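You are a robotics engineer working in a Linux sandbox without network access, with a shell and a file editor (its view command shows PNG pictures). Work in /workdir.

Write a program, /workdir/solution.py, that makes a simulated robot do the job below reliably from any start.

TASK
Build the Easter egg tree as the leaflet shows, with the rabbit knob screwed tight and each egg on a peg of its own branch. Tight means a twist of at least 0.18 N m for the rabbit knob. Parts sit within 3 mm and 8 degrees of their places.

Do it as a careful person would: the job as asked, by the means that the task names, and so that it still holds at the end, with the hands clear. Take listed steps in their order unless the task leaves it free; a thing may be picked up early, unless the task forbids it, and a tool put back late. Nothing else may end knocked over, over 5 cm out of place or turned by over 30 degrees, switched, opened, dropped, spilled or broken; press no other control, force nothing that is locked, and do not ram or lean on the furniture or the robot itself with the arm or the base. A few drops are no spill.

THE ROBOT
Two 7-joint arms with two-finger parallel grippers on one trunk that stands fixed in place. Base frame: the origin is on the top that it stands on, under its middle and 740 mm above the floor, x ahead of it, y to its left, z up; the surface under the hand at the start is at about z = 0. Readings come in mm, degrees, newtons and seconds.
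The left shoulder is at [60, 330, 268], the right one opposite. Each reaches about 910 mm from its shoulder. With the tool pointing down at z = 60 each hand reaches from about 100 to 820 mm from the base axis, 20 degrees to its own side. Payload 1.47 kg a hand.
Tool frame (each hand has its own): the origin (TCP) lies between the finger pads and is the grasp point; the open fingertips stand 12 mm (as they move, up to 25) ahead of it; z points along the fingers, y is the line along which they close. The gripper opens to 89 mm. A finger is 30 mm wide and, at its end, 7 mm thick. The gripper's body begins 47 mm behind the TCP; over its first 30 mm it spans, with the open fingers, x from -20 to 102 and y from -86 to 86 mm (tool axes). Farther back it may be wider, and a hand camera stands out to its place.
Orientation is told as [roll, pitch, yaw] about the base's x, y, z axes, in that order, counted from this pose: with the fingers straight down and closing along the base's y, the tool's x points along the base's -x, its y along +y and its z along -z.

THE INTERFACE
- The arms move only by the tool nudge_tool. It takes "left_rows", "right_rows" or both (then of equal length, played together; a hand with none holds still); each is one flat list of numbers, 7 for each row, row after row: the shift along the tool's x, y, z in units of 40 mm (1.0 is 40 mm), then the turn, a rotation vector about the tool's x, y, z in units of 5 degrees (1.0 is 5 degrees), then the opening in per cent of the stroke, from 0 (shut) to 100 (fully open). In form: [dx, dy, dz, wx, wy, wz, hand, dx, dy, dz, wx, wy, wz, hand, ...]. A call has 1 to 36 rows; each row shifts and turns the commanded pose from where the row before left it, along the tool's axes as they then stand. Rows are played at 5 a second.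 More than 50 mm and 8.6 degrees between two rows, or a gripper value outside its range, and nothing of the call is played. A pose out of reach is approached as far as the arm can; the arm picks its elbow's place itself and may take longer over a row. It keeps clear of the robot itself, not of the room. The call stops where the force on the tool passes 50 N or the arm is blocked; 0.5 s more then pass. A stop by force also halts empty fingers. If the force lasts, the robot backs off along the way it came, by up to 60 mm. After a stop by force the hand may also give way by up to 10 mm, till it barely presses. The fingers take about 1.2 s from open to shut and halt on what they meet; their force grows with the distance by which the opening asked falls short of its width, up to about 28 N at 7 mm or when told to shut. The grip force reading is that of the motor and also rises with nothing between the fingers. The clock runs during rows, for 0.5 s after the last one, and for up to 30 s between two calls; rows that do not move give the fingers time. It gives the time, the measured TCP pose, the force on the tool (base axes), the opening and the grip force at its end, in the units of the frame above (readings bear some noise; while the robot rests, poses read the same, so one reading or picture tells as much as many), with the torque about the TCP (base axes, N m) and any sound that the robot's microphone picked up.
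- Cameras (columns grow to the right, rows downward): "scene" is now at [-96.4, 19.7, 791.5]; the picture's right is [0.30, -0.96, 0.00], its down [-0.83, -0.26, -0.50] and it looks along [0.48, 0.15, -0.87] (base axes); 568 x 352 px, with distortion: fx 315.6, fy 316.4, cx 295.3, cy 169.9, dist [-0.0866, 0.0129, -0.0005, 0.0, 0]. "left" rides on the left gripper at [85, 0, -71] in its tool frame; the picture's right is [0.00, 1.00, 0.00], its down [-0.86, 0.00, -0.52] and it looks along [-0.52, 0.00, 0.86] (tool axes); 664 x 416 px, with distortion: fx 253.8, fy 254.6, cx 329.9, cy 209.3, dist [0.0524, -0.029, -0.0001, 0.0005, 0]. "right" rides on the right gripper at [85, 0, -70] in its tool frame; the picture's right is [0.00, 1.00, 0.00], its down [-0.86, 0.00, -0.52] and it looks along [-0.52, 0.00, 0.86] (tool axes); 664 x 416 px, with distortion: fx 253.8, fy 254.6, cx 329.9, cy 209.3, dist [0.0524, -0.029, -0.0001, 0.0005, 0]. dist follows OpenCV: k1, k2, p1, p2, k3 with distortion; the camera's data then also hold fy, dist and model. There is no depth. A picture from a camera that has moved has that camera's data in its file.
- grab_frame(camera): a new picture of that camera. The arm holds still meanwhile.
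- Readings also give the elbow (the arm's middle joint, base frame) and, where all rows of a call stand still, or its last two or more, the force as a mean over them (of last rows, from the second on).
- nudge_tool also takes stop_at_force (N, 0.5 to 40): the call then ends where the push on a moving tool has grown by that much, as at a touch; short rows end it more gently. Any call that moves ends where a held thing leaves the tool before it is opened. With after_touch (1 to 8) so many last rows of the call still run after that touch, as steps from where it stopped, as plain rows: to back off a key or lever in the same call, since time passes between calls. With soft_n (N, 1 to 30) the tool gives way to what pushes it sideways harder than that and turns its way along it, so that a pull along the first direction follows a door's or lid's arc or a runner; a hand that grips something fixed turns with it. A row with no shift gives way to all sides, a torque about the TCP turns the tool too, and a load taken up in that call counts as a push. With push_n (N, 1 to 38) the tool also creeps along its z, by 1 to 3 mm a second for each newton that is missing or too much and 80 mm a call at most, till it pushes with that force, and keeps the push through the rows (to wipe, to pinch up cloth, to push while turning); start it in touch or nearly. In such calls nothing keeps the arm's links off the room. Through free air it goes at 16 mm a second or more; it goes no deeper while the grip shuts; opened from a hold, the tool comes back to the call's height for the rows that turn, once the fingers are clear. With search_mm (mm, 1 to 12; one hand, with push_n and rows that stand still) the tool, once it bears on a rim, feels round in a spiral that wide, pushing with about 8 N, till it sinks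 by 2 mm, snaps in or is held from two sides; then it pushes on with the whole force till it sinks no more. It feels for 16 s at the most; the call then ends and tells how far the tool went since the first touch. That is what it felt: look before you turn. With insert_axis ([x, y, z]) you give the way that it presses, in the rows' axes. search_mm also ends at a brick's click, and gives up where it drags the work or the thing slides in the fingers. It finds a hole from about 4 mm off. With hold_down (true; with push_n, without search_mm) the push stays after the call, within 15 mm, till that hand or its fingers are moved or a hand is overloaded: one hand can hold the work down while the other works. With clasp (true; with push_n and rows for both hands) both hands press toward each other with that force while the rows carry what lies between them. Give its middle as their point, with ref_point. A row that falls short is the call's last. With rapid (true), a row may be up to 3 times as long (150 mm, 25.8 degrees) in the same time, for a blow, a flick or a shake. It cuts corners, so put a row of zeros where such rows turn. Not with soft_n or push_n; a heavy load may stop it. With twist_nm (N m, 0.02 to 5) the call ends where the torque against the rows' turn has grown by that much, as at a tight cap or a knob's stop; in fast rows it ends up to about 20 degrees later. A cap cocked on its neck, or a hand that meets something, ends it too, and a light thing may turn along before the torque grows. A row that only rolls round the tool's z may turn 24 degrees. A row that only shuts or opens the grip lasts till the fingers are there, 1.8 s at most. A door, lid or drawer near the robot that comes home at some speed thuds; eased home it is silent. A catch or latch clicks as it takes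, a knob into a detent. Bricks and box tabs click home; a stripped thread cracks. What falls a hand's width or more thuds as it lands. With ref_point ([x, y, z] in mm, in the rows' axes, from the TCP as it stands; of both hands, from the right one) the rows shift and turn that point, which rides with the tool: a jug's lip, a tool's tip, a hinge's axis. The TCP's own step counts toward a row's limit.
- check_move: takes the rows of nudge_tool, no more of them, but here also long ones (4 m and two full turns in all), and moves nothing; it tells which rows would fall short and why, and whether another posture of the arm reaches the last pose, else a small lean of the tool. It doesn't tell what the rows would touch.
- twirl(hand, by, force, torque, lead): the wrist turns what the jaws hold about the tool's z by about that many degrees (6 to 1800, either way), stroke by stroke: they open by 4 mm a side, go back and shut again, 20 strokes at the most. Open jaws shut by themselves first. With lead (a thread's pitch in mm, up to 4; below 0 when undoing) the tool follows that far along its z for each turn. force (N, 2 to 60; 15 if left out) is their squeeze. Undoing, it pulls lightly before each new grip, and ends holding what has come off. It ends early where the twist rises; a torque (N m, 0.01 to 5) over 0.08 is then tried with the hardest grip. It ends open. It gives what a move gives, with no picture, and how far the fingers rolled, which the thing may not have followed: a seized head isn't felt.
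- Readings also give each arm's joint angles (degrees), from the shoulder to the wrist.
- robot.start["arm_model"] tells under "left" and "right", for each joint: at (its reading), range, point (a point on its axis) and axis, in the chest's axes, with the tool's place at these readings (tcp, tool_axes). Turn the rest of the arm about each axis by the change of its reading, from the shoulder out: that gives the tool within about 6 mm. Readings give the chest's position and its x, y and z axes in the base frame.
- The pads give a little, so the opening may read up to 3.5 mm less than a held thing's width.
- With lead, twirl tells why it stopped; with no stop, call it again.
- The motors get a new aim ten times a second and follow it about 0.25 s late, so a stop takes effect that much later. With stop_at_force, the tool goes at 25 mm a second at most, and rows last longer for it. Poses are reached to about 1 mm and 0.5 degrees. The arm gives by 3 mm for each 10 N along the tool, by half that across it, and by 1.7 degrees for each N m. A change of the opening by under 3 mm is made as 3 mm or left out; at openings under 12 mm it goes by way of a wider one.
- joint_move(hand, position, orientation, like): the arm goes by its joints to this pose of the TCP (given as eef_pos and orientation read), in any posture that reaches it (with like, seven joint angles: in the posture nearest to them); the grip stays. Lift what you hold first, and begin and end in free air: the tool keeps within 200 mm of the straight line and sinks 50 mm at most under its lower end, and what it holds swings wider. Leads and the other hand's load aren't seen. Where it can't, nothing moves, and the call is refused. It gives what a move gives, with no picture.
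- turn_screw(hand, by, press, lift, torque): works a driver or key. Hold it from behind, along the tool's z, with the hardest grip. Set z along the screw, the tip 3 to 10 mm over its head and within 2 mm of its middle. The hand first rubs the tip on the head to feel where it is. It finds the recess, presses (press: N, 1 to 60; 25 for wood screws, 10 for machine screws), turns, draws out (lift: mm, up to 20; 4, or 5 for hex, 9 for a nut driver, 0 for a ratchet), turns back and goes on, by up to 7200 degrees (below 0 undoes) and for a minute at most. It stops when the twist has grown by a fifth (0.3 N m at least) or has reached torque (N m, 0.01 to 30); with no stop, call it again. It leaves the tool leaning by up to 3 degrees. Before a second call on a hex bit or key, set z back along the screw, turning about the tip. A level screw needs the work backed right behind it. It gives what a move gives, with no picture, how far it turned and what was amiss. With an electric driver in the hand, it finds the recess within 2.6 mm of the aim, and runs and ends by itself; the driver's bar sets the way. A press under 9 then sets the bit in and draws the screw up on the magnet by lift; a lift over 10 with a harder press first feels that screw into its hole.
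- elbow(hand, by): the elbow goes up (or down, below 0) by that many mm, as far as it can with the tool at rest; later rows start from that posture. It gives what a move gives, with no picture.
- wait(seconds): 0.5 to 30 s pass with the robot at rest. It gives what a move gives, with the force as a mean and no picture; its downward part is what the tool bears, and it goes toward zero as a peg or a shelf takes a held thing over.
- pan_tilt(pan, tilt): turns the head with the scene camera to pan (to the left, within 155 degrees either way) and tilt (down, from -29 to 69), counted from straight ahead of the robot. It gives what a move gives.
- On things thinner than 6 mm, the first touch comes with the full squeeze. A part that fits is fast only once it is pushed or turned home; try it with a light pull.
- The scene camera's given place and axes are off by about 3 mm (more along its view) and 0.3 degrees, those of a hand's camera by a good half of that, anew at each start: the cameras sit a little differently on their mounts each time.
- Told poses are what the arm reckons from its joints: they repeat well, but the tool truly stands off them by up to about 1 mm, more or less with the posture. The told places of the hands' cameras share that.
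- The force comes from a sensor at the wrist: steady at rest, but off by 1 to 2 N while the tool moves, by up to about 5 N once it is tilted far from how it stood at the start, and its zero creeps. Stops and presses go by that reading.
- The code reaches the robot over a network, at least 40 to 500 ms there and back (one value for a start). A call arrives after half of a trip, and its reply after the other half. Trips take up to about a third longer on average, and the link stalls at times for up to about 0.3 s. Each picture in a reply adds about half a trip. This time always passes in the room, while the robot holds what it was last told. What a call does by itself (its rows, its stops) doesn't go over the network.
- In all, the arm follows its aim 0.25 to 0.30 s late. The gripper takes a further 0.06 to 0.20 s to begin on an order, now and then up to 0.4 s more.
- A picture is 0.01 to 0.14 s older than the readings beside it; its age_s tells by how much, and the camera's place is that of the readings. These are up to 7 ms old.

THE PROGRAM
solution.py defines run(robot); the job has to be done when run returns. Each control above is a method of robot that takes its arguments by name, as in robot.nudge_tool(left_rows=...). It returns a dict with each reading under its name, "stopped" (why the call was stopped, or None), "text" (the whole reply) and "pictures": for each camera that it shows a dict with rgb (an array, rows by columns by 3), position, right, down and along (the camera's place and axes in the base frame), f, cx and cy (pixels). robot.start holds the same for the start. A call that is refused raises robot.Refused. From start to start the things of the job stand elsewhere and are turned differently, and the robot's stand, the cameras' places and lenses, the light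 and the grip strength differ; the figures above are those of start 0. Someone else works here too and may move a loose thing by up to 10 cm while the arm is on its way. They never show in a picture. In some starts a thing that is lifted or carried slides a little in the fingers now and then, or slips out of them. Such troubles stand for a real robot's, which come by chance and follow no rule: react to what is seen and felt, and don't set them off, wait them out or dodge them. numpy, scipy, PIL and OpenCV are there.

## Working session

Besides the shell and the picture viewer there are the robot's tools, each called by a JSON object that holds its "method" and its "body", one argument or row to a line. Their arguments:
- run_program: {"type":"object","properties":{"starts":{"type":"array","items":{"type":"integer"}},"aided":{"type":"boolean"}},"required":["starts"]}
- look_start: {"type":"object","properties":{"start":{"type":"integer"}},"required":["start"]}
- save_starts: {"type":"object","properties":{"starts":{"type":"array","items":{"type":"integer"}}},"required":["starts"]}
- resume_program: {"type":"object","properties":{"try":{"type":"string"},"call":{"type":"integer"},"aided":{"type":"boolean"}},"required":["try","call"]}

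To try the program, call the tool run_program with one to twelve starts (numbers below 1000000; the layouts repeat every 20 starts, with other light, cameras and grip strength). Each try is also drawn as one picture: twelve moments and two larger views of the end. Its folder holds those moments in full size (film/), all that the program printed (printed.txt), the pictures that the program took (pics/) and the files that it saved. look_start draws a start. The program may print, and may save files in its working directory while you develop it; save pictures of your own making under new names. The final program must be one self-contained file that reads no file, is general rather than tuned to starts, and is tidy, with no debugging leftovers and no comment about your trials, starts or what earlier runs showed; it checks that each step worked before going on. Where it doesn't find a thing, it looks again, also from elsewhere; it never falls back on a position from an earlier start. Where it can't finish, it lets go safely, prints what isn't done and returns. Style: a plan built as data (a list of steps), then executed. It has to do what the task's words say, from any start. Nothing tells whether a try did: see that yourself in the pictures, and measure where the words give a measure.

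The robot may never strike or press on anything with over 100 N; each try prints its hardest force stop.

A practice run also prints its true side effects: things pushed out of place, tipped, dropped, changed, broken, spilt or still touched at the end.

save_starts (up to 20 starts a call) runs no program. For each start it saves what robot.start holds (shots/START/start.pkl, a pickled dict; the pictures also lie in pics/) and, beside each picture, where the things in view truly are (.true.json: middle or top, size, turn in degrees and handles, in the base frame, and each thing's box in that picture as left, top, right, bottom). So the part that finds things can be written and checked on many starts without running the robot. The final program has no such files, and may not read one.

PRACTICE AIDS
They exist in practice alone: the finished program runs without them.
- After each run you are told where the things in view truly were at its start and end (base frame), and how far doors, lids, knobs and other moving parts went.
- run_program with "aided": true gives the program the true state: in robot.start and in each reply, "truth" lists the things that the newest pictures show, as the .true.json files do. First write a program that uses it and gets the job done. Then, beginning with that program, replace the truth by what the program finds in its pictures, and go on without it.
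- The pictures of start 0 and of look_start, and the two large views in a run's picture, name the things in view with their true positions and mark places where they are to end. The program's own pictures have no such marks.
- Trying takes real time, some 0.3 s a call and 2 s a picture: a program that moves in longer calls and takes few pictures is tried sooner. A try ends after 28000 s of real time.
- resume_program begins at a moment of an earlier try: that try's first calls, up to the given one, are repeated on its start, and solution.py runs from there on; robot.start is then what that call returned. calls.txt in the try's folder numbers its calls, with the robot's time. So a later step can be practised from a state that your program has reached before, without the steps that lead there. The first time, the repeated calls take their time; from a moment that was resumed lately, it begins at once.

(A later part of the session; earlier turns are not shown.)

```bash
cd /workdir/dev; cat p91_job.py; cat t_st.py debug.py build.sh
```

```text
# ---------------------------------------------------------------- the job

# A step that is not `needed` only prepares: it is left out if it does not succeed, and repeated after a setback.
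Step = namedtuple("Step", "action place needed", defaults=(None, True))

PLAN = [
    Step("survey"),
    Step("site_foot", needed=False),
    Step("make_room", needed=False),
    Step("put_on", Place("longest branch", 40)),
    Step("put_on", Place("bead", 54)),
    Step("put_on", Place("long branch", 88, turn=90)),
    Step("put_on", Place("bead", 102)),
    Step("put_on", Place("short branch", 136)),
    Step("put_on", Place("bead", 150)),
    Step("put_on", Place("shortest branch", 184, turn=90)),
    Step("screw_on", Place("rabbit knob", BRANCH_THICKNESS, on="shortest branch")),
    *(Step("put_on", Place(colour + " egg", BRANCH_THICKNESS, on=branch, end=end))
      for colour, branch in zip(EGG_COLOURS, BRANCH_LENGTHS) for end in (1, -1)),
    Step("inspect"),
]

MOST_SETBACKS, MOST_SHIFTS, MOST_CATCHES = 8, 6, 12
# For each family of parts: the force at which it counts as stopped, and how high above its place it may then be.
SEATINGS = {"branch": (6, 4.0), "bead": (6, 4.0), "egg": (3, 4.0), "knob": (3, 7.0)}
CHAMFERS, LONG_LEVER = 5.0, 50.0
# A part that is held on the tool's axis is aimed a little away from the hand's camera.
AIM_TRIM = (-0.5, 0, 0)
# The knob is wound on till it is snug, and then tightened under a push that keeps the foot from turning along.
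SNUG, TIGHT, STEADYING_PUSH = 0.07, 0.27, 7
STROKE, MOST_STROKES, THREAD_LENGTH = 140, 22, 4 * 360


Catch = namedtuple("Catch", "offset depth push")


def likeliest_offset(catches):
    """Where a hole most likely slips over its tip, judging by where it has caught, how deep, and with what push.

    Both are chamfered: the better the aim, the deeper the part gets, and it is pushed toward the right place.
    """
    spots = np.array(list(itertools.product(np.linspace(-4, 4, 33), np.linspace(-4, 4, 33), [0])))
    offsets, depths, pushes = map(np.array, zip(*catches))
    ways = spots[:, None] - offsets
    distances = np.linalg.norm(ways, axis=-1)
    misses = depths - np.maximum(CHAMFERS - distances, 0)
    misses -= misses.sum(1, keepdims=True) / (len(catches) + 0.5)
    odds = 2 * (unit(ways) * np.tanh(pushes)).sum(-1) - 2 * np.exp(-2 * distances ** 2) - np.log1p(2 * misses ** 2)
    return spots[np.argmax(odds.sum(1) - np.linalg.norm(spots, axis=1) / 2)]


def describe(step):
    return " ".join([step.action.replace("_", " "), *([step.place.kind] if step.place else [])])


class Builder(Workplace):
    """Carries out a plan; each action is the method of that name."""

    def __init__(self, robot, plan):
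        super().__init__(robot)
        self.plan, self.done = plan, set()
        self.surveys = self.wound = 0

    def open_places(self):
        return [step.place for step in self.plan if step.place and step.place not in self.table.built]

    def missing(self):
        """Whether a part that is still needed has not been found."""
        needed = Counter(place.kind for place in self.open_places())
        return bool(needed - Counter(thing.kind for thing in self.table.loose)) or self.table.foot is None

    def in_place(self, place, view):
        """How well a view shows a part at its place, as a Sighting."""
        part = self.table.built.get(place) or Thing(place.kind, self.table.target(place))
        boxes = self.table.boxes(but=part)
        found = best_fit(fit(view, shifted(part.pose, height * Z), part.shape, (0.8, 0.8, 3, 0.5, 0.5, 2), boxes)
                         for height in (0, 3, 6)) or Fit(part.pose, 0.0, 0)
        return Sighting(Thing(part.kind, found.pose), found.support, *colour_match(view, found.pose, part.shape, boxes))

    def confirm(self, place, view):
        """Takes a part off the list of built ones if a view shows its place empty."""
        seen = self.in_place(place, view)
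        if seen.share > 0.4 and seen.colour < 0.2 and (place.end or not seen.support):
            del self.table.built[place]
            self.done = {done for done in self.done if done.place != place}
            raise Trouble(f"the {place.kind} is not at its place")

    def find_seat(self, hand, place):
        """Measures the held part and its place from one picture; gives the tool's pose with the part seated."""
        view = self.look(hand)
        self.measure_place(place, view)
        if not self.measure_load(hand, view):
            raise Trouble(f"the {place.kind} cannot be made out between the fingers")
        if place.kind in BRANCH_LENGTHS and pegs_shown(view.seen_from(hand.tool), hand.load) < 0.15:
            raise Trouble(f"the {place.kind} is upside down")
        seat = hand.holding_at(self.table.target(place))
        if abs(hand.load.pose[0, 3]) < 10:
            seat = shifted(seat, apply(spun(facing_of(seat)), AIM_TRIM))
        boxes = hand_boxes(hand.load.shape.width + FINGER_ROOM)
        if self.planner.obstacles(hand).gaps(straight(seat, tip_height(place) * Z), boxes).min() < -1:
            raise Trouble(f"the {place.kind} has slid too far between the fingers")
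        return seat

    def slide_down(self, hand, seat, mouth, force):
        """Lowers the part, slowly at the mouth of its hole; gives the height at which it stops and the push on it."""
        legs = [(mouth + 2, 3), (max(mouth - 7, 4), 0.8), (4, 5), (-0.5, 1.1)]
        free, height = hand.force, hand.tool[2, 3] - seat[2, 3]
        hand.feel([(shifted(seat, h * Z), stride) for h, stride in legs if h < height], force)
        return hand.tool[2, 3] - seat[2, 3], (hand.force - free) * (1, 1, 0)

    def bring_home(self, place):
        """Fetches a part, lowers it onto its post or peg and lets go; gives the hand and where it held the part.

        A part that catches on the tip is tried a little aside; one that binds farther down gives way to the push.
        A branch that is held far from its hole tilts each time, so it is pressed less and measured anew sooner.
        """
        tip, mouth = tip_height(place), mouth_height(place)
        hand, seat = self.fetch(place.kind, self.table.target(place), tip + HOVER), None
        force, seated = SEATINGS[hand.load.shape.family]
        force, patience = (3, 2) if abs(hand.load.pose[0, 3]) > LONG_LEVER else (force, 6)
        for _ in range(MOST_CATCHES // patience):
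            before, seat = seat, self.find_seat(hand, place)
            if before is None or flat_distance(before, seat) > 3:
                aside, catches = np.zeros(3), []
            hand.go(shifted(seat, aside + (tip + HOVER - 4) * Z), stride=8)
            hand.feel([(shifted(seat, aside + (tip + 5) * Z), 4)] * 2, 4)
            for _ in range(patience):
                height, push = self.slide_down(hand, shifted(seat, aside), mouth, force)
                if height < seated:
                    self.table.add(place)
                    return hand, hand.let_go().pose
                offset = (hand.tool - seat)[:3, 3] * (1, 1, 0)
                if mouth - height > CHAMFERS + 2:
                    aside = offset + unit(push) * min(1.2, np.linalg.norm(push))
                else:
                    catches.append(Catch(offset, mouth - height, push))
                    aside = likeliest_offset(catches)
                hand.go(shifted(hand.aim, 3 * Z), shifted(seat, aside + (height + 4) * Z), stride=3)
            hand.go(shifted(seat, (tip + HOVER) * Z), stride=15)
        raise Trouble(f"the {place.kind} does not go down to its place")

    def leave(self, hand, place):
        """Draws the open hand up and checks that the part stays."""
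        hand.shift((tip_height(place) + HOVER + 15) * Z)
        self.confirm(place, self.look(hand))

    def return_to(self, place):
        """Lowers a hand round a part that stands on the tree; gives the hand and the part's pose."""
        part = self.table.built[place]
        move = self.planner.best_move(part, fitting_grasps(part.kind), [part.pose], HOVER)
        if move is None:
            raise Trouble(f"no hand can reach the {part.kind}")
        self.approach(move)
        view = self.look(move.hand)
        self.measure_place(place, view)
        part.pose = self.table.target(place)
        self.confirm(place, view)
        offset = part.pose[:3, 3] - (move.pick @ inverse(move.grasp))[:3, 3]
        self.close_in(move, part, shifted(move.pick, offset + 3 * Z))
        return move.hand, part.pose

    def wind(self, hand, axis, height):
        """Turns the knob stroke by stroke, with the wrist in the middle of its range; tells whether it became tight."""
        ready = hand.chain.from_polar(*hand.chain.polar(axis)[:2], height, STROKE / 2, 0)
        for _ in range(MOST_STROKES):
            hand.go(ready)
            self.wound += STROKE
            if hand.twirl(STROKE, SNUG):
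                hand.go(ready)
                if hand.twist(STROKE, TIGHT, STEADYING_PUSH):
                    return True
        return False

    # ---- the actions

    def survey(self, _=None):
        """Looks from one place after another until all parts are found."""
        if self.table is None:
            self.find_table()
        self.table.observe(self.overview())
        views, self.surveys = self.viewpoints((0, 12, -12)[self.surveys % 3]), self.surveys + 1
        while self.missing() and (view := next(views, None)):
            self.table.observe(view)
        if self.missing():
            self.table.ghosts.clear()
        if self.table.foot is None:
            raise Trouble("the foot is not in sight")

    def site_foot(self, _):
        move = None if self.table.built else self.planner.foot_move()
        if move:
            self.shift_foot(move)

    def make_room(self, _):
        for _ in range(MOST_SHIFTS):
            move = next(filter(None, map(self.planner.shift_move, self.planner.in_the_way(self.open_places()))), None)
            if move is None:
                return
            self.shift(move)

    def put_on(self, place):
        if place not in self.table.built:
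            site = self.table.foot.pose
            hand, _ = self.bring_home(place)
            self.leave(hand, place)
            if flat_distance(site, self.table.foot.pose) > 15:
                raise Trouble("the foot has been moved")

    def screw_on(self, place):
        if place in self.table.built:
            hand, axis = self.return_to(place)
        else:
            (hand, axis), self.wound = self.bring_home(place), 0
        tight = self.wind(hand, axis, (self.table.target(place) @ fitting_grasps(place.kind)[0].pose)[2, 3] + 3)
        self.leave(hand, place)
        if not tight or self.wound < THREAD_LENGTH:
            raise Trouble(f"the {place.kind} does not go tight on its seat")

    def inspect(self, _):
        view = self.overview()
        for place in [place for place in self.table.built if place.end]:
            self.confirm(place, view)

    # ---- getting through the plan

    def recover(self, step):
        """Gets the hand free and empty after a setback, and looks at everything anew."""
        if self.move:
            hand, place = self.move.hand, step.place
            self.withdraw(hand)
            view = self.look(hand)
            if place and place not in self.table.built and not hand.load:
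                seen = self.in_place(place, view)
                if seen.share > 0.4 and seen.support > 0.6 and seen.contrast > 0.4:
                    self.table.add(place)
            self.table.observe(view)
            if hand.load:
                self.set_aside(hand)
            self.planner.failed.append(self.move)
            self.move = None
        self.survey()
        self.done = {done for done in self.done if done.needed}

    def carry_out(self):
        """Takes the steps in their order, each again after a setback; gives those that are not done."""
        setbacks, upset = Counter(), False
        while (to_do := [step for step in self.plan if step not in self.done]) and setbacks[to_do[0]] <= MOST_SETBACKS:
            step = to_do[0]
            try:
                if upset:
                    self.recover(step)
                else:
                    if step.needed or setbacks[step] < MOST_SETBACKS / 2:
                        getattr(self, step.action)(step.place)
                        print("Done:", describe(step))
                    self.done.add(step)
                    self.move = None
                upset = False
            except Trouble as trouble:
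                print(f"Setback in step '{describe(step)}': {trouble}")
                setbacks[step] += 1
                upset = True
        return to_do

    def stand_back(self):
        """Sets down what is still held, straight down if there is no better way, and takes the hands away."""
        for hand, action in itertools.product(self.by_height() if self.table else (), ("set_aside", "lower", "park")):
            try:
                if action == "park" or hand.load:
                    self.withdraw(hand)
                    getattr(self, action)(hand)
            except Trouble as trouble:
                print("While standing back:", trouble)


def run(robot):
    builder = Builder(robot, PLAN)
    not_done = builder.carry_out()
    if not_done:
        builder.stand_back()
        print("Not done:", "; ".join(describe(step) for step in not_done))
import pickle, sys, time
from lib import *
import lib
class Fake:
    class Refused(Exception): pass
def state(folder,n):
    class U(pickle.Unpickler):
        def persistent_load(s,k): return Fake()
        def find_class(s,m,name): return getattr(lib,name) if name in ("Builder","Hand","Chain","Table","Planner","Thing","Shape","Piece","View","Move","Step","Place","Grasp","Obstacles") else super().find_class(m,name)
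    b,name=U(open(f"/workdir/runs/{folder}/state{n:03d}.pkl","rb")).load()
    for t in [*b.table.things(), *(h.load for h in b.hands if h.load)]: t.shape = SHAPES[t.kind]
    return b
np.set_printoptions(suppress=True,precision=1,linewidth=200)


# ================= DEBUG LAYER (development only)
import time, pickle
from PIL import Image
np.set_printoptions(suppress=True, precision=2, linewidth=200)
DBG = {"n": 0, "last": None, "truth": [], "t": 0, "fit": None}
def _show(T): return np.r_[T[:3, 3], Rotation.from_matrix(T[:3, :3]).as_euler("xyz", degrees=True)]
class _Spy:
    def __init__(s, robot): s._r = robot; s.start = robot.start; s.Refused = robot.Refused
    def __getattr__(s, name):
        def f(**kw):
            DBG["n"] += 1
            try: r = getattr(s._r, name)(**kw)
            except s._r.Refused as e:
                print("  #%d %s REFUSED %s" % (DBG["n"], name, e)); raise
            DBG["t"] = r.get("t", DBG["t"])
            if name == "grab_frame": DBG["pic"] = DBG["n"]; DBG["truth"] = r.get("truth") or []; print("  #%d picture %s" % (DBG["n"], kw["camera"])); return r
            if name == "check_move": print("  #%d check" % DBG["n"], r["text"][:200]); return r
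            side = kw.get("hand") or ("left" if "left_rows" in kw else "right")
            n = len(kw.get(side + "_rows", [])) // 7
            extra = [l for l in r["text"].split("\n") if not l.startswith(("left_", "right_", "chest", "head", "t:", "left joints allow", "right joints allow")) and l.strip()]
            extra = " | ".join(extra).replace("the force on the tool changed by as much as was asked; the commanded pose now lies on the row's line, as far along as the tool got", "TOUCH")
            print("  #%d t=%.0f %s %s n=%d %s p=%s o=%s F=%s M=%s w=%s q=%s %s" % (DBG["n"], r["t"], name[:5], side[0], n, {k: v for k, v in kw.items() if k not in ("hand", "position", "orientation", "like") and "rows" not in k} or "",
                  r[side + "_eef_pos"], r[side + "_orientation"], r[side + "_force"], r[side + "_moment"], r[side + "_gripper_width"], [round(x) for x in r[side + "_joint angles"]], extra[:400]))
            if extra and "TOUCH" not in extra: print("* #%d %s" % (DBG["n"], extra[:260]))
            return r
        return f
def _wrap(cls, name, before=None, after=None):
    f = getattr(cls, name)
    def g(*a, **k):
        if before: before(*a, **k)
        r = f(*a, **k)
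        if after: after(r, *a, **k)
        return r
    setattr(cls, name, g)
def _overlay(view, items, tag):
    S = 2
    im = cv2.resize((255 * (view.rgb / 255) ** .8).astype(np.uint8), None, fx=S, fy=S, interpolation=cv2.INTER_CUBIC)
    for T, shape, boxes in items:
        for p in shape.pieces:
            if not p.sharp: continue
            pts, n, sh = visible_outline(view, T, p, [*boxes, *([] if shape.spins is ALL_ROUND else [(m, h - .8) for m, h in moved_boxes(T, shape.boxes)])])
            for (u, v) in view.project(pts): cv2.circle(im, (int(((u + .5) * S - .5) * 16), int(((v + .5) * S - .5) * 16)), 10, (255, 0, 0), -1, cv2.LINE_AA, 4)
    Image.fromarray(im).rotate(180 if view.focal[0] < 290 else 0).save("d%03d_%s.jpg" % (DBG.get("pic", 0), tag), quality=85)
def _near(kind, p):
    c = [t for t in DBG["truth"] if kind.split()[0] + " " in t["name"] + " " and kind.split()[-1] in t["name"]]
    return min(c, key=lambda t: np.linalg.norm(t["centre"] - p)) if c else None
def _fitnote(): return "none" if DBG["fit"] is None else "s=%.2f n=%d k=%d" % (DBG["fit"].support, DBG["fit"].count, DBG["k"])
_best_fit = best_fit
def best_fit(fits, *a):
    DBG["k"] = 0
    def counted():
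        for f in fits: DBG["k"] += 1; yield f
    DBG["fit"] = _best_fit(counted(), *a); return DBG["fit"]
def _before_load(b, hand, view): DBG["load0"] = hand.load.pose.copy()
def _after_load(r, b, hand, view):
    tool = hand.tool; T = tool @ hand.load.pose
    c = apply(T, (0, 0, hand.load.shape.height / 2)); t = _near(hand.load.kind, c)
    d = np.r_[hand.load.pose[:3, 3] - DBG["load0"][:3, 3], turn_between(DBG["load0"], hand.load.pose)]
    print(" L #%d load" % DBG["n"], _fitnote(), "moved", d.round(1), "err", None if t is None else ((c - t["centre"]) @ spun(facing_of(tool))[:3, :3]).round(1), None if t is None else "tilt %s vs %.1f" % (t["tilt"], angle(T[:3, 2], Z)))
    _overlay(view, [(T, hand.load.shape, b.table.boxes())], "load")
def _after_refine(r, b, thing, view, *a, **k):
    t = _near(thing.kind, thing.middle)
    print(" R #%d" % DBG["n"], thing.kind, _fitnote(), *([] if r is None else ["moved", (r[:2, 3] - thing.pose[:2, 3]).round(1), round(wrapped(heading(r[:3, 0]) - heading(thing.pose[:3, 0])), 1)]),
          *([] if r is None or t is None else ["err", (r[:2, 3] - t["centre"][:2]).round(1), round((heading(r[:3, 0]) - t["yaw"] + 90) % 180 - 90, 1)]))
    _overlay(view, [(DBG["fit"].pose if DBG["fit"] else thing.pose, thing.shape, b.table.boxes(but=thing) + [x for h in b.hands if h.load for x in moved_boxes(h.tool, h.load.boxes)])], thing.kind.split()[0])
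def _after_in_place(r, b, place, view):
    print(" C #%d" % DBG["n"], place.kind, _fitnote(), "colour %.2f contrast %.2f share %.2f dz %.1f" % (r.colour, r.contrast, r.share, r.thing.pose[2, 3] - b.table.target(place)[2, 3]))
    if view.focal[0] < 290: _overlay(view, [(r.thing.pose, r.thing.shape, b.table.boxes(but=b.table.built.get(place)))], "in")
def _after_observe(r, tb, view, *a):
    print("   seen", "; ".join("%s %.1f %.1f%s" % (t.kind, *t.middle[:2], "" if t.upright else " lying") for t in r))
def _before_approach(b, m):
    print(" PICK #%d t=%.0f" % (DBG["n"], DBG["t"]), m.thing.kind, m.thing.middle.round(), f"{m.hand.side} c={m.cost:.1f} off={m.grasp[0,3]:.0f} lean={lean_of(m.grasp):.0f} roll={m.hand.chain.polar(m.pick)[3]:.0f}>{m.hand.chain.polar(m.place)[3]:.0f} J3={m.posture[2]:.0f} aside={m.aside} to", m.place[:3, 3].round())
def _dumps(tb): return dict(foot=tb.foot and (tb.foot.pose.copy(), tb.foot.distance), built=[(tuple(p), t.pose.copy()) for p, t in tb.built.items()], loose=[(t.kind, t.pose.copy(), t.distance) for t in tb.loose], ghosts=[(t.kind, t.pose.copy(), t.distance) for t in tb.ghosts])
def _after_look(v, b, hand=None):
    if b.table: pickle.dump(dict(camera=v.camera, tool=hand.tool if hand else None, screens=v.screens, tone=v.table_tone, side=hand.side if hand else "scene", load=(hand.load.kind, hand.load.pose) if hand and hand.load else None,
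                     leaflet=b.table.leaflet, things=[(t.kind, t.pose, t in b.table.loose) for t in b.table.things()], table=_dumps(b.table), truth=DBG["truth"]), open("v%03d.pkl" % DBG["pic"], "wb"))
def _after_line_up(r, *a): DBG["seat"] = r
def _after_slide(r, b, h, *a):
    R = spun(facing_of(h.tool))[:3, :3]; print(" D #%d" % DBG["n"], "home" if r[0] < SEATINGS[h.load.shape.family][1] else "CATCH", ((h.tool - DBG["seat"])[:3, 3] @ R).round(1), (r[1] @ R).round(1)[:2] if DBG["touch"] else "free")
def _after_feel(r, h, *a): DBG["touch"] = r
def _after_play(r, h, *a, **k): print("      lag", h.tool[:3, 3] - h.aim[:3, 3], turn_between(h.aim, h.tool))
_wrap(Workplace, "measure_load", _before_load, _after_load)
_wrap(Workplace, "refined", None, _after_refine)
_wrap(Builder, "in_place", None, _after_in_place)
_wrap(Builder, "slide_down", None, _after_slide)
_wrap(Builder, "find_seat", None, _after_line_up)
_wrap(Hand, "feel", None, _after_feel)
_wrap(Table, "observe", None, _after_observe)
_wrap(Workplace, "approach", _before_approach)
_wrap(Hand, "play", None, _after_play)
_wrap(Workplace, "look", None, _after_look)
class _P(pickle.Pickler):
    def persistent_id(s, o): return "robot" if isinstance(o, _Spy) else None
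def _saver(name):
    def save(b, *a):
        with open("state%03d.pkl" % DBG["n"], "wb") as f: _P(f).dump((b, name))
        print(" STATE", DBG["n"], name)
    return save
for _name in ("site_foot", "make_room", "put_on", "screw_on", "inspect", "recover"): _wrap(Builder, _name, _saver(_name))
def _resume(robot, folder, n):
    class U(pickle.Unpickler):
        def persistent_load(s, k): return robot
        def find_class(s, m, name): return globals()[name] if name in ("Builder", "Hand", "Chain", "Table", "Planner", "Thing", "Shape", "Piece", "View", "Move", "Step", "Place", "Grasp", "Obstacles") else super().find_class(m, name)
    b, name = U(open(f"/workdir/runs/{folder}/state{n:03d}.pkl", "rb")).load(); DBG["n"] = n
    for t in [*b.table.things(), *(h.load for h in b.hands if h.load)]: t.shape = SHAPES[t.kind]
    b.plan = PLAN; b.__dict__.setdefault("wound", 0)
    for h in b.hands:
        if "correction" in h.__dict__: h.mount = h.mount @ h.__dict__.pop("correction")
    if name == "recover": b.recover(next(s for s in b.plan if s not in b.done))
    return b
_run = run
def run(robot):
    import contextlib, io, sys, types
    sys.modules.setdefault(__name__, types.ModuleType(__name__)).__dict__.update(globals())
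    t0 = time.process_time()
    import faulthandler; DBG["wd"] = open("watchdog.txt", "w"); faulthandler.dump_traceback_later(1500, exit=True, file=DBG["wd"])
    with open("log.txt", "w", buffering=1) as f:
        try:
            with contextlib.redirect_stdout(f): _run(_Spy(robot))
        finally:
            faulthandler.cancel_dump_traceback_later()
            lines = open("log.txt").read().split("\n")
            print("\n".join(l[:200] for l in lines if l and not l.startswith((" ", "Done", "* "))))
            print(sum(l.startswith("Done") for l in lines), "steps done; t=%.0f cpu=%.0f" % (DBG["t"], time.process_time() - t0))
cd /workdir/dev; cat p[0-9]*.py > lib.py
if [ "$1" = final ]; then cp lib.py ../solution.py; elif [ "$1" = debug ]; then cat lib.py debug.py $2 > ../solution.py; fi
```

```bash
cd /workdir/dev; cat p6_find.py; cat p2_parts.py
```

```text
# ---------------------------------------------------------------- finding things

LEAFLET_WIDTH, LEAFLET_LENGTH, LEAFLET_LEAN = 420.0, 305.0, 30.0
# The leaflet stands in the middle of the table's far side; these are counted from its foot.
TABLE_LOW, TABLE_HIGH, WALL = np.array([-560.0, -620.0]), np.array([203.0, 620.0]), 208.0
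FARTHEST, MOST_PATCHES = 1660.0, 40
MAST_BOXES = [box((-52, -52, 0), (52, 52, 110)), box((-120, -28, 110), (30, 28, 390))]

Sighting = namedtuple("Sighting", "thing support colour contrast share")


def find_leaflet(views):
    """The place on the table of the middle of the leaflet's lower edge: a bright sheet on a darker ground."""
    half, slope = LEAFLET_WIDTH / 2, turn((0, LEAFLET_LEAN, 0))
    rim = [((0, y, 6), -Z) for y in np.linspace(-half + 10, half - 10, 16)]
    rim += [((0, side * half, z), side * Y) for side in (-1, 1) for z in np.linspace(15, 130, 8)]
    places = np.array([(x, y, 0.0) for x in range(400, 700, 5) for y in range(-250, 400, 5)])
    score = np.zeros(len(places))
    for view in views:
        inner, outer = (view.project(places[:, None] + np.array([p + step * n for p, n in rim]) @ slope.T)
                        for step in (-5, 8))
        seen = ((inner > 0) & (inner < view.size - 1)).all(-1)
        step = view.sample(view.light, inner) - view.sample(view.light, outer)
        score += ((np.clip(step, -0.2, 0.6) - 0.1) * seen).sum(1)
    return places[score.argmax()] if score.max() > 6 else None


def table_tone(view):
    grid = np.array([(x, y, 0.0) for x in np.linspace(130, 480, 16) for y in np.linspace(-430, 430, 36)])
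    return np.median(view.sample(view.chroma, view.project(grid[view.shows(grid)])), axis=0)


def lying(shape, position, direction):
    """The pose of a round part that lies on its side at a position on the ground, its top toward a heading."""
    middle = np.add(position, (0, 0, shape.width / 2))
    return spun(direction, middle) @ pose(axes=turn((0, 90, 0))) @ pose((0, 0, -shape.middle))


def rolled(flat, roll):
    """The pose of a branch that has rolled over from a flat pose: onto its side, or farther onto its pegs."""
    return flat @ pose((0, 0, 14.3), turn((roll, 0, 0))) @ pose((0, 0, -BRANCH_THICKNESS / 2))


def foot_guess(view, mask):
    """The pose at which the foot's plate takes in the most white within a mask, and leaves the least round it."""
    grid = np.stack(np.meshgrid(np.arange(0, 800, 4), np.arange(-700, 700, 4), PLATE_TOP - 5), -1)[:, :, 0]
    white = view.sample(view.tone("white") * mask, view.project(grid))
    offsets = np.stack(np.meshgrid(np.arange(-140, 141, 4), np.arange(-140, 141, 4), 0), -1)[:, :, 0]
    gaps = box_gaps(offsets, [(spun(degrees), SHAPES["foot"].boxes[0][1]) for degrees in range(0, 180, 4)])
    scores = np.array([cv2.filter2D(white, -1, (gap < 0) - 2.0 * ((gap > 8) & (gap < 28))) for gap in gaps])
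    k, row, column = np.unravel_index(scores.argmax(), scores.shape)
    return spun(4 * k, grid[row, column] * (1, 1, 0))


def main_strip(spots, width):
    """The spots within the straight strip of that width which holds the most of them."""
    across = (spots @ np.array([turn((0, 0, degrees))[:2, 0] for degrees in range(0, 180, 3)]).T).T
    strips = (np.abs(across[:, ::10, None] - across[:, None]) < width / 2).reshape(-1, len(spots))
    return spots[strips[strips.sum(1).argmax()]]


def branch_guesses(shape, spots, ground):
    """Level poses of a branch that may cover these spots, by itself or together with another one that it touches."""
    length, width = 2 * shape.boxes[0][1][:2]
    tangled = min(cv2.minAreaRect(spots)[1]) > 2 * width
    centre, sides, direction = cv2.minAreaRect(main_strip(spots, 1.5 * width) if tangled else spots)
    excess, middle = max(sides) - length, spun(direction + 90 * (sides[1] > sides[0]), (*centre, ground))
    if not -25 < excess < (50 if tangled else 30) or min(sides) < 0.4 * width:
        return []
    return [middle @ pose((share * excess, 0, 0)) for share in ((0, 0.5, -0.5) if tangled else (0,))]


def guesses(view, shape, pixels, ground):
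    """Poses of the shape that a patch of its colour may stand for, the likeliest first."""
    spots, higher = (view.on_level(pixels, ground + shape.middle + up)[:, :2].astype(np.float32) for up in (0, 12))
    if shape.family == "branch":
        flat, raised = branch_guesses(shape, spots, ground), branch_guesses(shape, higher, ground + 12)
        raised = [T @ pose(axes=turn((0, slope, 0))) for T in raised for slope in (0, 7, -7)]
        return [*flat, *(rolled(T, roll) for T in flat for roll in (90, -90, 125, -125)),
                *raised, *(rolled(T, roll) for T in raised for roll in (90, -90))]
    sides = cv2.minAreaRect(spots)[1]
    if max(sides) > 150 or min(sides) < 0.45 * shape.width:
        return []
    centre = np.r_[view.on_level(pixels.mean(0, keepdims=True), ground + shape.middle)[0, :2], ground]
    axis = heading(np.linalg.eigh(np.cov(spots.T))[1][:, 1])
    on_side = [lying(shape, centre, axis + k) for k in (0, 180, 90, 270)]
    return [*on_side, pose(centre)] if shape.family == "knob" else [pose(centre), *on_side]


def measure(thing, view, other_boxes, reach=10.0):
    """Fits a thing to one view; only a propped one may change its height and its slope."""
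    shape, free, frame = thing.shape, 4 * thing.propped, spun(heading(thing.pose[:3, 0]))
    spin = 8 if shape.spins is not ALL_ROUND else 0 if thing.upright else 25
    found = fit(view.seen_from(frame), inverse(frame) @ thing.pose, shape, (reach, reach, free, 0, free, spin),
                moved_boxes(inverse(frame), other_boxes), reach)
    seen = Thing(thing.kind, frame @ found.pose, float(np.sum((view.eye - thing.middle) ** 2) / view.eye[2]))
    if free and seen.upright and not seen.propped:
        flat = spun(heading(seen.pose[:3, 0]), seen.middle * (1, 1, 0))
        return measure(Thing(thing.kind, flat), view, other_boxes, reach)
    return Sighting(seen, found.support, *colour_match(view, seen.pose, shape, other_boxes))


def whole_branch(view, branch, other_boxes):
    """Whether the view shows how long a branch is: by its hole and one end if it lies flat, else by both ends."""
    past_end = (BRANCH_LENGTHS[branch.kind] / 2 + 9) * branch.pose[:3, 0]
    beyond = branch.middle + np.array([end * past_end + up * Z for end in (-1, 1) for up in (-6, 7)])
    middle = apply(branch.pose, [(x, 0, BRANCH_THICKNESS) for x in (0, -15, 15)])
    hole, *wood = view.sample(view.light, view.project(middle))
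    bare = view.shows(beyond, other_boxes) & (view.sample(view.tone("green"), view.project(beyond)) < 0.5)
    ends = bare.reshape(2, 2).any(1)
    return ends.any() and hole < min(wood) - 0.12 if branch.upright else ends.all()


def ears_shown(view, knob, pixels):
    """How surely a patch shows ears beside the knob's body, at the end where they belong."""
    body, ears = (covers(view, [b], pixels) for b in knob.boxes)
    return min(1.0, 12 * (ears & ~body).mean())


def pegs_shown(view, branch):
    """How surely there is bare wood where the branch's pegs belong."""
    pegs = apply(branch.pose, [(end * peg_reach(branch.kind), 0, z) for end in (1, -1) for z in (18, 22)])
    return view.sample(view.tone("wood"), view.project(pegs)).mean()


def covers(view, boxes, pixels):
    """Which of the pixels lie on the boxes as the view shows them."""
    if not boxes or not pixels.size:
        return np.zeros(len(pixels), bool)
    margin = 2 + 1 / view.pixels_per_mm(boxes[0][0][:3, 3])
    return crosses(view.eye + 2000 * view.rays(pixels), view.eye, [(middle, half + margin) for middle, half in boxes])


def patches(view, pixels, boxes=(), bridge=1):
    """The patches that some pixels make beside the boxes, the largest first; gaps of `bridge` pixels are closed."""
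    pixels = pixels[~covers(view, boxes, pixels)]
    mask = np.zeros(view.light.shape, np.uint8)
    mask[pixels[:, 1], pixels[:, 0]] = 1
    for operation, size in ((cv2.MORPH_OPEN, 3), (cv2.MORPH_CLOSE, bridge)):
        mask = cv2.morphologyEx(mask, operation, np.ones((size, size), np.uint8))
    _, labels, stats, _ = cv2.connectedComponentsWithStats(mask, connectivity=4)
    large = [label for label, area in enumerate(stats[:, cv2.CC_STAT_AREA]) if label and area >= 25]
    return sorted((np.argwhere(labels == label)[:, ::-1] for label in large), key=len, reverse=True)


def convincing(seen, support=0.45):
    return seen.support > support and seen.contrast > 0.45


def identify(view, tone, pixels, ground, other_boxes, expected):
    """The part that explains a patch of colour best, if any does and enough of it shows.

    Agreeing with an earlier view counts in favour; a part that has fallen over needs stronger signs.
    """
    trials = []
    for region in (pixels, *(pixels[covers(view, old.boxes, pixels)] for old in expected)):
        trials = trials or [Thing(kind, T) for kind, shape in SHAPES.items() if shape.tone == tone and kind != "foot"
                            for T in guesses(view, shape, region, ground)]
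    best, best_score = None, 0.0
    for trial in (*expected, *trials):
        seen, family = measure(trial, view, other_boxes), trial.shape.family
        familiar = any(alike(old, seen.thing) for old in expected)
        fallen = family != "knob" and (seen.thing.propped or not trial.upright)
        covered = covers(view, seen.thing.boxes, pixels[::4]).mean()
        if covered < 0.1 or not convincing(seen, 0.65 if fallen and not familiar else 0.45):
            continue
        score = seen.support + seen.contrast + 2 * covered + 0.3 * familiar
        score -= fallen * (0.1 + seen.thing.distance / 1000)
        if family == "knob":
            score += 0.6 * ears_shown(view, seen.thing, pixels) - 0.1 * trial.upright
        elif family == "branch":
            score += 0.5 * pegs_shown(view, seen.thing) - 0.4
        if score > best_score:
            best, best_score = seen, score
        if score > 3.6 and family != "knob":
            break
    if best and tone == "green":
        known = any(alike(old, best.thing) for old in expected) or whole_branch(view, best.thing, other_boxes)
        return best if best.share >= 0.8 and known else None
    return best if best and best.share >= 0.6 else None


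class Table:
    """What is known of the table: the leaflet, the foot, the parts built onto it and the loose parts.

    `ghosts` are parts that seemed to be there from afar, but were not on a closer look.
    """

    def __init__(self, leaflet):
        self.leaflet = leaflet
        half = LEAFLET_WIDTH / 2 + 4
        self.fixtures = [*moved_boxes(pose(leaflet, turn((0, LEAFLET_LEAN, 0))),
                                      [box((-3, -half, -60), (140, half, LEAFLET_LENGTH + 4))]),
                         box((leaflet[0] + WALL, -2000, -100), (leaflet[0] + WALL + 500, 2000, 1500))]
        self.foot, self.built, self.loose, self.ghosts = None, {}, [], []

    @property
    def tree(self):
        return [self.foot, *self.built.values()] if self.foot else []

    def things(self, but=None):
        return [thing for thing in (*self.tree, *self.loose) if thing is not but]

    def boxes(self, but=None):
        return [self.fixtures[0], *(b for thing in self.things(but) for b in thing.boxes)]

    def tree_boxes(self, tone):
        """The boxes of the post, and of what else on the tree has that colour."""
        post = self.foot.boxes[1:] if self.foot else []
        return [*(b for thing in self.tree if thing.shape.tone == tone for b in thing.boxes), *post]

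    def inset(self, points):
        """How far inside the table's edges the points lie."""
        offset = np.asarray(points)[..., :2] - self.leaflet[:2]
        return np.minimum(offset - TABLE_LOW, TABLE_HIGH - offset).min(-1)

    def ground(self, point):
        """The height of what a part at this point would rest on: the foot's plate or the table."""
        return PLATE_TOP if self.foot and box_gaps(point * (1, 1, 0) + Z, self.foot.boxes[:1])[0] < 0 else 0.0

    def move_tree(self, foot):
        """Takes a new measurement of the foot, and the parts built onto it along with it."""
        found = foot.pose if angle(foot.pose[:3, 0], self.foot.pose[:3, 0]) < 90 else foot.pose @ spun(180)
        for thing in self.built.values():
            thing.pose = found @ inverse(self.foot.pose) @ thing.pose
        self.foot.pose, self.foot.distance = found, foot.distance

    def carrier(self, place):
        return next(thing for thing in self.built.values() if thing.kind == place.on)

    def target(self, place):
        if place.on:
            return self.carrier(place).pose @ pose((place.end * peg_reach(place.on), 0, place.height))
        return self.foot.pose @ spun(place.turn, (0, 0, place.height))

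    def add(self, place):
        self.built[place] = Thing(place.kind, self.target(place))

    def forget(self, thing):
        self.loose = [other for other in self.loose if other is not thing]
        self.ghosts.append(thing)

    def impossible(self, thing):
        """Whether a part would have to be inside the foot, or lie inside a standing part."""
        solid = self.tree[:1] if thing.upright else [other for other in self.things(but=thing) if other.upright]
        return any(overlap(thing, other) for other in solid)

    def neighbours(self, things):
        """The loose parts that lie close to these, the closest first."""
        others = [other for other in self.loose if other not in things]
        gaps = [min(gap_between(other, thing) for thing in things) for other in others]
        return [others[k] for k in np.argsort(gaps) if gaps[k] < 60]

    def open_ground(self, view):
        """The mask of the pixels that look onto the table's top with no fixture or arm before it."""
        grid = np.dstack(np.meshgrid(*(np.arange(1.5, length, 4) for length in view.size)))
        spots = view.on_level(grid.reshape(-1, 2), 18)
        free = (self.inset(spots) > 5) & view.shows(spots, self.fixtures[:1], margin=2)
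        return cv2.resize(free.reshape(grid.shape[:2]).astype(np.uint8), view.size, interpolation=cv2.INTER_NEAREST)

    def observe_foot(self, view, ground):
        """Brings the foot up to date from a view; the parts built onto it hide some of it."""
        shape, support = SHAPES["foot"], 0.45
        if self.foot:
            riding = [b for thing in self.built.values() for b in moved_boxes(inverse(self.foot.pose), thing.boxes)]
            shape = shape._replace(boxes=shape.boxes + riding)
            seen = measure(Thing("foot", self.foot.pose, shape=shape), view, self.fixtures[:1])
            news = seen.thing.distance < self.foot.distance or not alike(seen.thing, self.foot)
            if convincing(seen, 0.7) and seen.share > 0.8 and news:
                self.move_tree(seen.thing)
            if convincing(seen, 0.7) or seen.share < 0.4:
                return
            support = max(support, seen.support + 0.15)
        seen = measure(Thing("foot", foot_guess(view, ground), shape=shape), view, self.fixtures[:1])
        if convincing(seen, support) and seen.share > 0.8:
            self.foot = self.foot or seen.thing
            self.move_tree(seen.thing)

    def sightings(self, view, ground, near, radius):
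        """The loose parts that a view shows on the open ground, within a radius of a point."""
        found = []
        for tone in (*EGG_COLOURS, "green", "white", "wood"):
            pixels, bridge = np.argwhere(ground & (view.tone(tone) > 0.5))[:, ::-1], 7 if tone in EGG_COLOURS else 1
            queue = patches(view, pixels, self.tree_boxes(tone), bridge)
            for patch in itertools.islice(queue, MOST_PATCHES):
                sample = patch[::1 + len(patch) // 600].astype(float)
                middle = view.on_level(sample, 18).mean(0)
                if len(patch) < 200 * view.pixels_per_mm(middle) ** 2 or np.linalg.norm((middle - near)[:2]) > radius:
                    continue
                screens = [self.fixtures[0], *(b for thing in (*self.tree, *found) for b in thing.boxes)]
                expected = [thing for thing in self.loose
                            if thing.shape.tone == tone and covers(view, thing.boxes, sample).mean() > 0.15]
                level = self.ground(view.on_level(sample, PLATE_TOP + 12).mean(0))
                seen = identify(view, tone, sample, level, screens, expected)
                if seen and seen.thing.distance < FARTHEST:
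                    found.append(seen.thing)
                    rest = patches(view, patch, seen.thing.boxes, bridge)
                    queue += [np.concatenate(rest), *rest] if tone == "green" and len(rest) > 1 else rest
        return [thing for thing in found
                if not any(alike(ghost, thing) and thing.distance > ghost.distance - 50 for ghost in self.ghosts)]

    def observe(self, view, near=np.zeros(3), radius=2000.0):
        """Brings the loose parts up to date from a view, and returns those that it shows."""
        shown, ground = [], self.open_ground(view)
        self.observe_foot(view, ground)
        for thing in self.sightings(view, ground, near, radius):
            same = [old for old in self.loose if old.shape.tone == thing.shape.tone and overlap(old, thing)
                    and (old.kind == thing.kind or (old not in shown and parallel(old, thing)))]
            self.ghosts += [old for old in same if old.distance > thing.distance + 100 and not alike(old, thing)]
            if same and thing.distance > same[0].distance + 100 and alike(same[0], thing):
                thing = same[0]
            self.loose = [old for old in self.loose if old not in same] + [thing]
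            shown.append(thing)
        self.loose = [thing for thing in self.loose if not self.impossible(thing)]
        for thing in [t for t in self.loose if t not in shown and np.linalg.norm((t.middle - near)[:2]) < radius]:
            seen = measure(thing, view, self.boxes(but=thing))
            if seen.share > 0.4 and convincing(seen, 0.5):
                if seen.thing.distance < thing.distance + 100:
                    thing.pose, thing.distance = seen.thing.pose, seen.thing.distance
                shown.append(thing)
            elif seen.share > 0.5 and seen.contrast < 0.25:
                self.loose.remove(thing)
        return shown


def gap_between(a, b):
    return (cdist(a.balls[:, :3], b.balls[:, :3]) - a.balls[:, 3:] - b.balls[:, 3]).min()


def overlap(a, b):
    """Whether two measurements put their parts in the same space."""
    return gap_between(a, b) < -7


def parallel(a, b):
    return abs(a.pose[:3, 0] @ b.pose[:3, 0]) > 0.95


def alike(a, b):
    """Whether two measurements agree, as well as they can from where they were taken."""
    return (a.kind == b.kind and angle(a.pose[:3, 2], b.pose[:3, 2]) < 20
            and np.linalg.norm((a.middle - b.middle)[:2]) < 2 + 0.015 * max(a.distance, b.distance))


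# ---------------------------------------------------------------- the parts

# A convex piece of a part, whose outline can be looked for. Pieces with a tone are
# searched from afar by their colour, which reaches `depth` inward from the outline;
# sharp ones are then measured by their edges. The outline counts only `above` a height.
# A painted piece is a light ring round the part, of which only the near side shows.
Piece = namedtuple("Piece", "points tone sharp depth above painted", defaults=(None, True, 6.0, -1.0, False))
# Boxes and balls (x, y, z, radius) both fill the part; `width` is where it is gripped,
# and spins are the turns that leave it the same.
Shape = namedtuple("Shape", "family tone width middle height spins pieces boxes balls")

BRANCH_THICKNESS, PEG_TOP, BEAD_HEIGHT = 14.0, 25.0, 34.0
PLATE_TOP, COLLAR_TOP, POST_TOP, STUD_TOP = 25.0, 40.0, 197.0, 209.0
BRANCH_LENGTHS = {"longest branch": 260.0, "long branch": 218.0, "short branch": 170.0,
                  "shortest branch": 130.0}
EGG_COLOURS = ("pink", "blue", "yellow", "purple")
EGG_PROFILE = [(11.0, 0), (13.9, 3), (16.3, 7), (18.2, 12), (19.1, 17), (19.2, 22), (18.45, 27), (17.1, 32),
               (15.0, 37), (12.2, 42), (8.7, 46), (4.55, 48.7), (0.0, 50)]
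EGG_STRIPES = [(19.2, 17.2), (18.8, 25.25)]
KNOB_PROFILE = [(12.7, 0), (15.9, 4), (15.9, 21), (11.0, 30)]
ALL_ROUND = range(0, 360, 15)


def peg_reach(kind):
    return BRANCH_LENGTHS[kind] / 2 - 15.0


def peg_piece(x):
    return Piece(lathe([(2.9, BRANCH_THICKNESS), (2.9, PEG_TOP - 1.2), (1.9, PEG_TOP - 0.2)], (x, 0)))


def branch_shape(kind):
    half, reach = BRANCH_LENGTHS[kind] / 2, peg_reach(kind)
    pieces = [Piece(slab(half, 14, (0, BRANCH_THICKNESS), 6), "green", False, 12),
              Piece(slab(half - 0.2, 13.9, (BRANCH_THICKNESS,), 6)), Piece(slab(7.45, 7.45, (BRANCH_THICKNESS,))),
              peg_piece(reach), peg_piece(-reach)]
    balls = [(x, y, 7, 8) for x in np.linspace(7 - half, half - 7, int(half / 5)) for y in (-6.5, 6.5)]
    balls += [(x, 0, PEG_TOP - 4, 4.5) for x in (-reach, reach)]
    return Shape("branch", "green", 28.0, 7.0, PEG_TOP, (0, 180), pieces,
                 [box((-half, -14, 0), (half, 14, BRANCH_THICKNESS))], np.array(balls))


def egg_shape(colour):
    boxes = [box((-12, -12, 0), (12, 12, 47)), box((-16.5, -16.5, 7), (16.5, 16.5, 35))]
    pieces = [Piece(lathe(EGG_PROFILE), colour, True, 15, above=19),
              Piece(lathe([(18.6, 26.6)]), colour, False, 15, painted=True),
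              *(Piece(lathe([stripe]), painted=True) for stripe in EGG_STRIPES)]
    return Shape("egg", colour, 38.0, 22.0, 50.0, ALL_ROUND, pieces, boxes,
                 np.array([(0, 0, 19.5, 19.5), (0, 0, 35, 15)]))


def bead_shape():
    pieces = [Piece(lathe([(16.1, 0), (17, 0.9), (17, BEAD_HEIGHT - 0.9)]), "wood", True, 5),
              Piece(lathe([(11.15, BEAD_HEIGHT)]))]
    balls = [(x, y, z, 10) for x in (-5.5, 5.5) for y in (-5.5, 5.5) for z in (7, 17, 27)]
    return Shape("bead", "wood", 33.0, 17.0, BEAD_HEIGHT, ALL_ROUND, pieces,
                 [box((-15, -15, 0), (15, 15, BEAD_HEIGHT))], np.array(balls))


def knob_shape():
    return Shape("knob", "white", 32.0, 14.0, 59.0, ALL_ROUND, [Piece(lathe(KNOB_PROFILE), "white", True, 12)],
                 [box((-14, -14, 0), (14, 14, 30)), box((-10, -10, 30), (10, 10, 59))],
                 np.array([(0, 0, 14, 17), (0, 0, 36, 11), (0, 0, 48, 13)]))


def foot_shape():
    post = np.r_[slab(6.9, 6.9, np.arange(COLLAR_TOP, POST_TOP - 6, 12)), slab(6.9, 6.9, (POST_TOP - 3,)),
                 slab(4, 4, (POST_TOP,))]
    pieces = [Piece(slab(95, 65, (0, PLATE_TOP), 1), "white", False, 30), Piece(slab(94.7, 64.7, (PLATE_TOP,), 1)),
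              Piece(post), Piece(lathe([(2.8, POST_TOP), (2.8, STUD_TOP - 1), (2, STUD_TOP)]))]
    balls = [(x, y, 12, 14) for x in np.linspace(-84, 84, 11) for y in np.linspace(-54, 54, 8)]
    balls += [(0, 0, 22, 19)] + [(0, 0, z, 9) for z in np.linspace(44, POST_TOP - 6, 19)] + [(0, 0, STUD_TOP - 4, 4)]
    boxes = [box((-95, -65, 0), (95, 65, PLATE_TOP)), box((-18, -18, PLATE_TOP), (18, 18, COLLAR_TOP)),
             box((-7, -7, COLLAR_TOP), (7, 7, POST_TOP - 2)), box((-2.5, -2.5, POST_TOP), (2.5, 2.5, STUD_TOP))]
    return Shape("foot", "white", 14.0, 12.0, STUD_TOP, (0, 180), pieces, boxes, np.array(balls))


# A part's place on the tree. `height` counts from the table, or from the branch that the part
# stands `on`, at one `end` or in the middle; `turn` is a branch's direction from the foot's long side.
Place = namedtuple("Place", "kind height turn on end", defaults=(0, None, 0))


def tip_height(place):
    """How far above its place a part meets the tip of its stud or peg."""
    return (PEG_TOP if place.on else STUD_TOP) - place.height


def mouth_height(place):
    """How far above its place a part meets what fills its hole: the post, the stud or a peg."""
    return (PEG_TOP if place.on else POST_TOP) - place.height


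SHAPES = {**{kind: branch_shape(kind) for kind in BRANCH_LENGTHS},
          **{colour + " egg": egg_shape(colour) for colour in EGG_COLOURS},
          "bead": bead_shape(), "rabbit knob": knob_shape(), "foot": foot_shape()}


class Thing:
    """One part, with its pose; `distance` is how far off the camera was that measured it."""

    def __init__(self, kind, where, distance=0.0, shape=None):
        self.kind, self.shape, self.pose, self.distance = kind, shape or SHAPES[kind], where, distance

    @property
    def middle(self):
        return apply(self.pose, (0, 0, self.shape.middle))

    @property
    def upright(self):
        return self.pose[2, 2] > 0.9

    @property
    def toppled(self):
        return self.shape.family == "branch" and not self.upright

    @property
    def propped(self):
        """Whether it is a branch that lies on something else than the table."""
        return self.shape.family == "branch" and self.middle[2] > (11 if self.upright else 18)

    @property
    def boxes(self):
        return moved_boxes(self.pose, self.shape.boxes)

    @property
    def balls(self):
        return moved_balls(self.pose, self.shape.balls)
```

```bash
cd /workdir/dev; ls ../runs | tail -15; grep -v "^  \|^ [LRCD] " ../runs/038_start96/log.txt | cut -c1-220 | tail -50; ls ../runs/038_start96/*.png ../runs/038_start96/film | head -30
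```

```text
035_start3
036_start24
037_start28
038_start140
038_start141
038_start142
038_start143
038_start144
038_start145
038_start146
038_start147
038_start96
038_start97
038_start98
038_start99
 STATE 415 recover
 STATE 417 site_foot
Done: site foot
 STATE 417 make_room
Done: make room
 STATE 417 put_on
Setback in step 'put on yellow egg': no hand can take the yellow egg to its place
 STATE 417 recover
 STATE 419 site_foot
Done: site foot
 STATE 419 make_room
Done: make room
 STATE 419 put_on
Setback in step 'put on yellow egg': no hand can take the yellow egg to its place
 STATE 419 recover
 STATE 421 site_foot
Done: site foot
 STATE 421 make_room
Done: make room
 STATE 421 put_on
Setback in step 'put on yellow egg': no hand can take the yellow egg to its place
 STATE 421 recover
 STATE 423 site_foot
Done: site foot
 STATE 423 make_room
Done: make room
 STATE 423 put_on
Setback in step 'put on yellow egg': no hand can take the yellow egg to its place
 STATE 423 recover
 STATE 425 site_foot
Done: site foot
 STATE 425 make_room
Done: make room
 STATE 425 put_on
Setback in step 'put on yellow egg': no hand can take the yellow egg to its place
 STATE 425 recover
 STATE 427 site_foot
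Done: site foot
 STATE 427 make_room
Done: make room
 STATE 427 put_on
Setback in step 'put on yellow egg': no hand can take the yellow egg to its place
 STATE 427 recover
 STATE 429 site_foot
Done: site foot
 STATE 429 make_room
Done: make room
 STATE 429 put_on
Setback in step 'put on yellow egg': no hand can take the yellow egg to its place
Not done: put on yellow egg; put on purple egg; put on purple egg; inspect
../runs/038_start96/film.png

../runs/038_start96/film:
00_0s.png
01_51s.png
02_113s.png
03_167s.png
04_279s.png
05_437s.png
06_688s.png
07_871s.png
08_1045s.png
09_1145s.png
10_1155s.png
11_1162s.png
```

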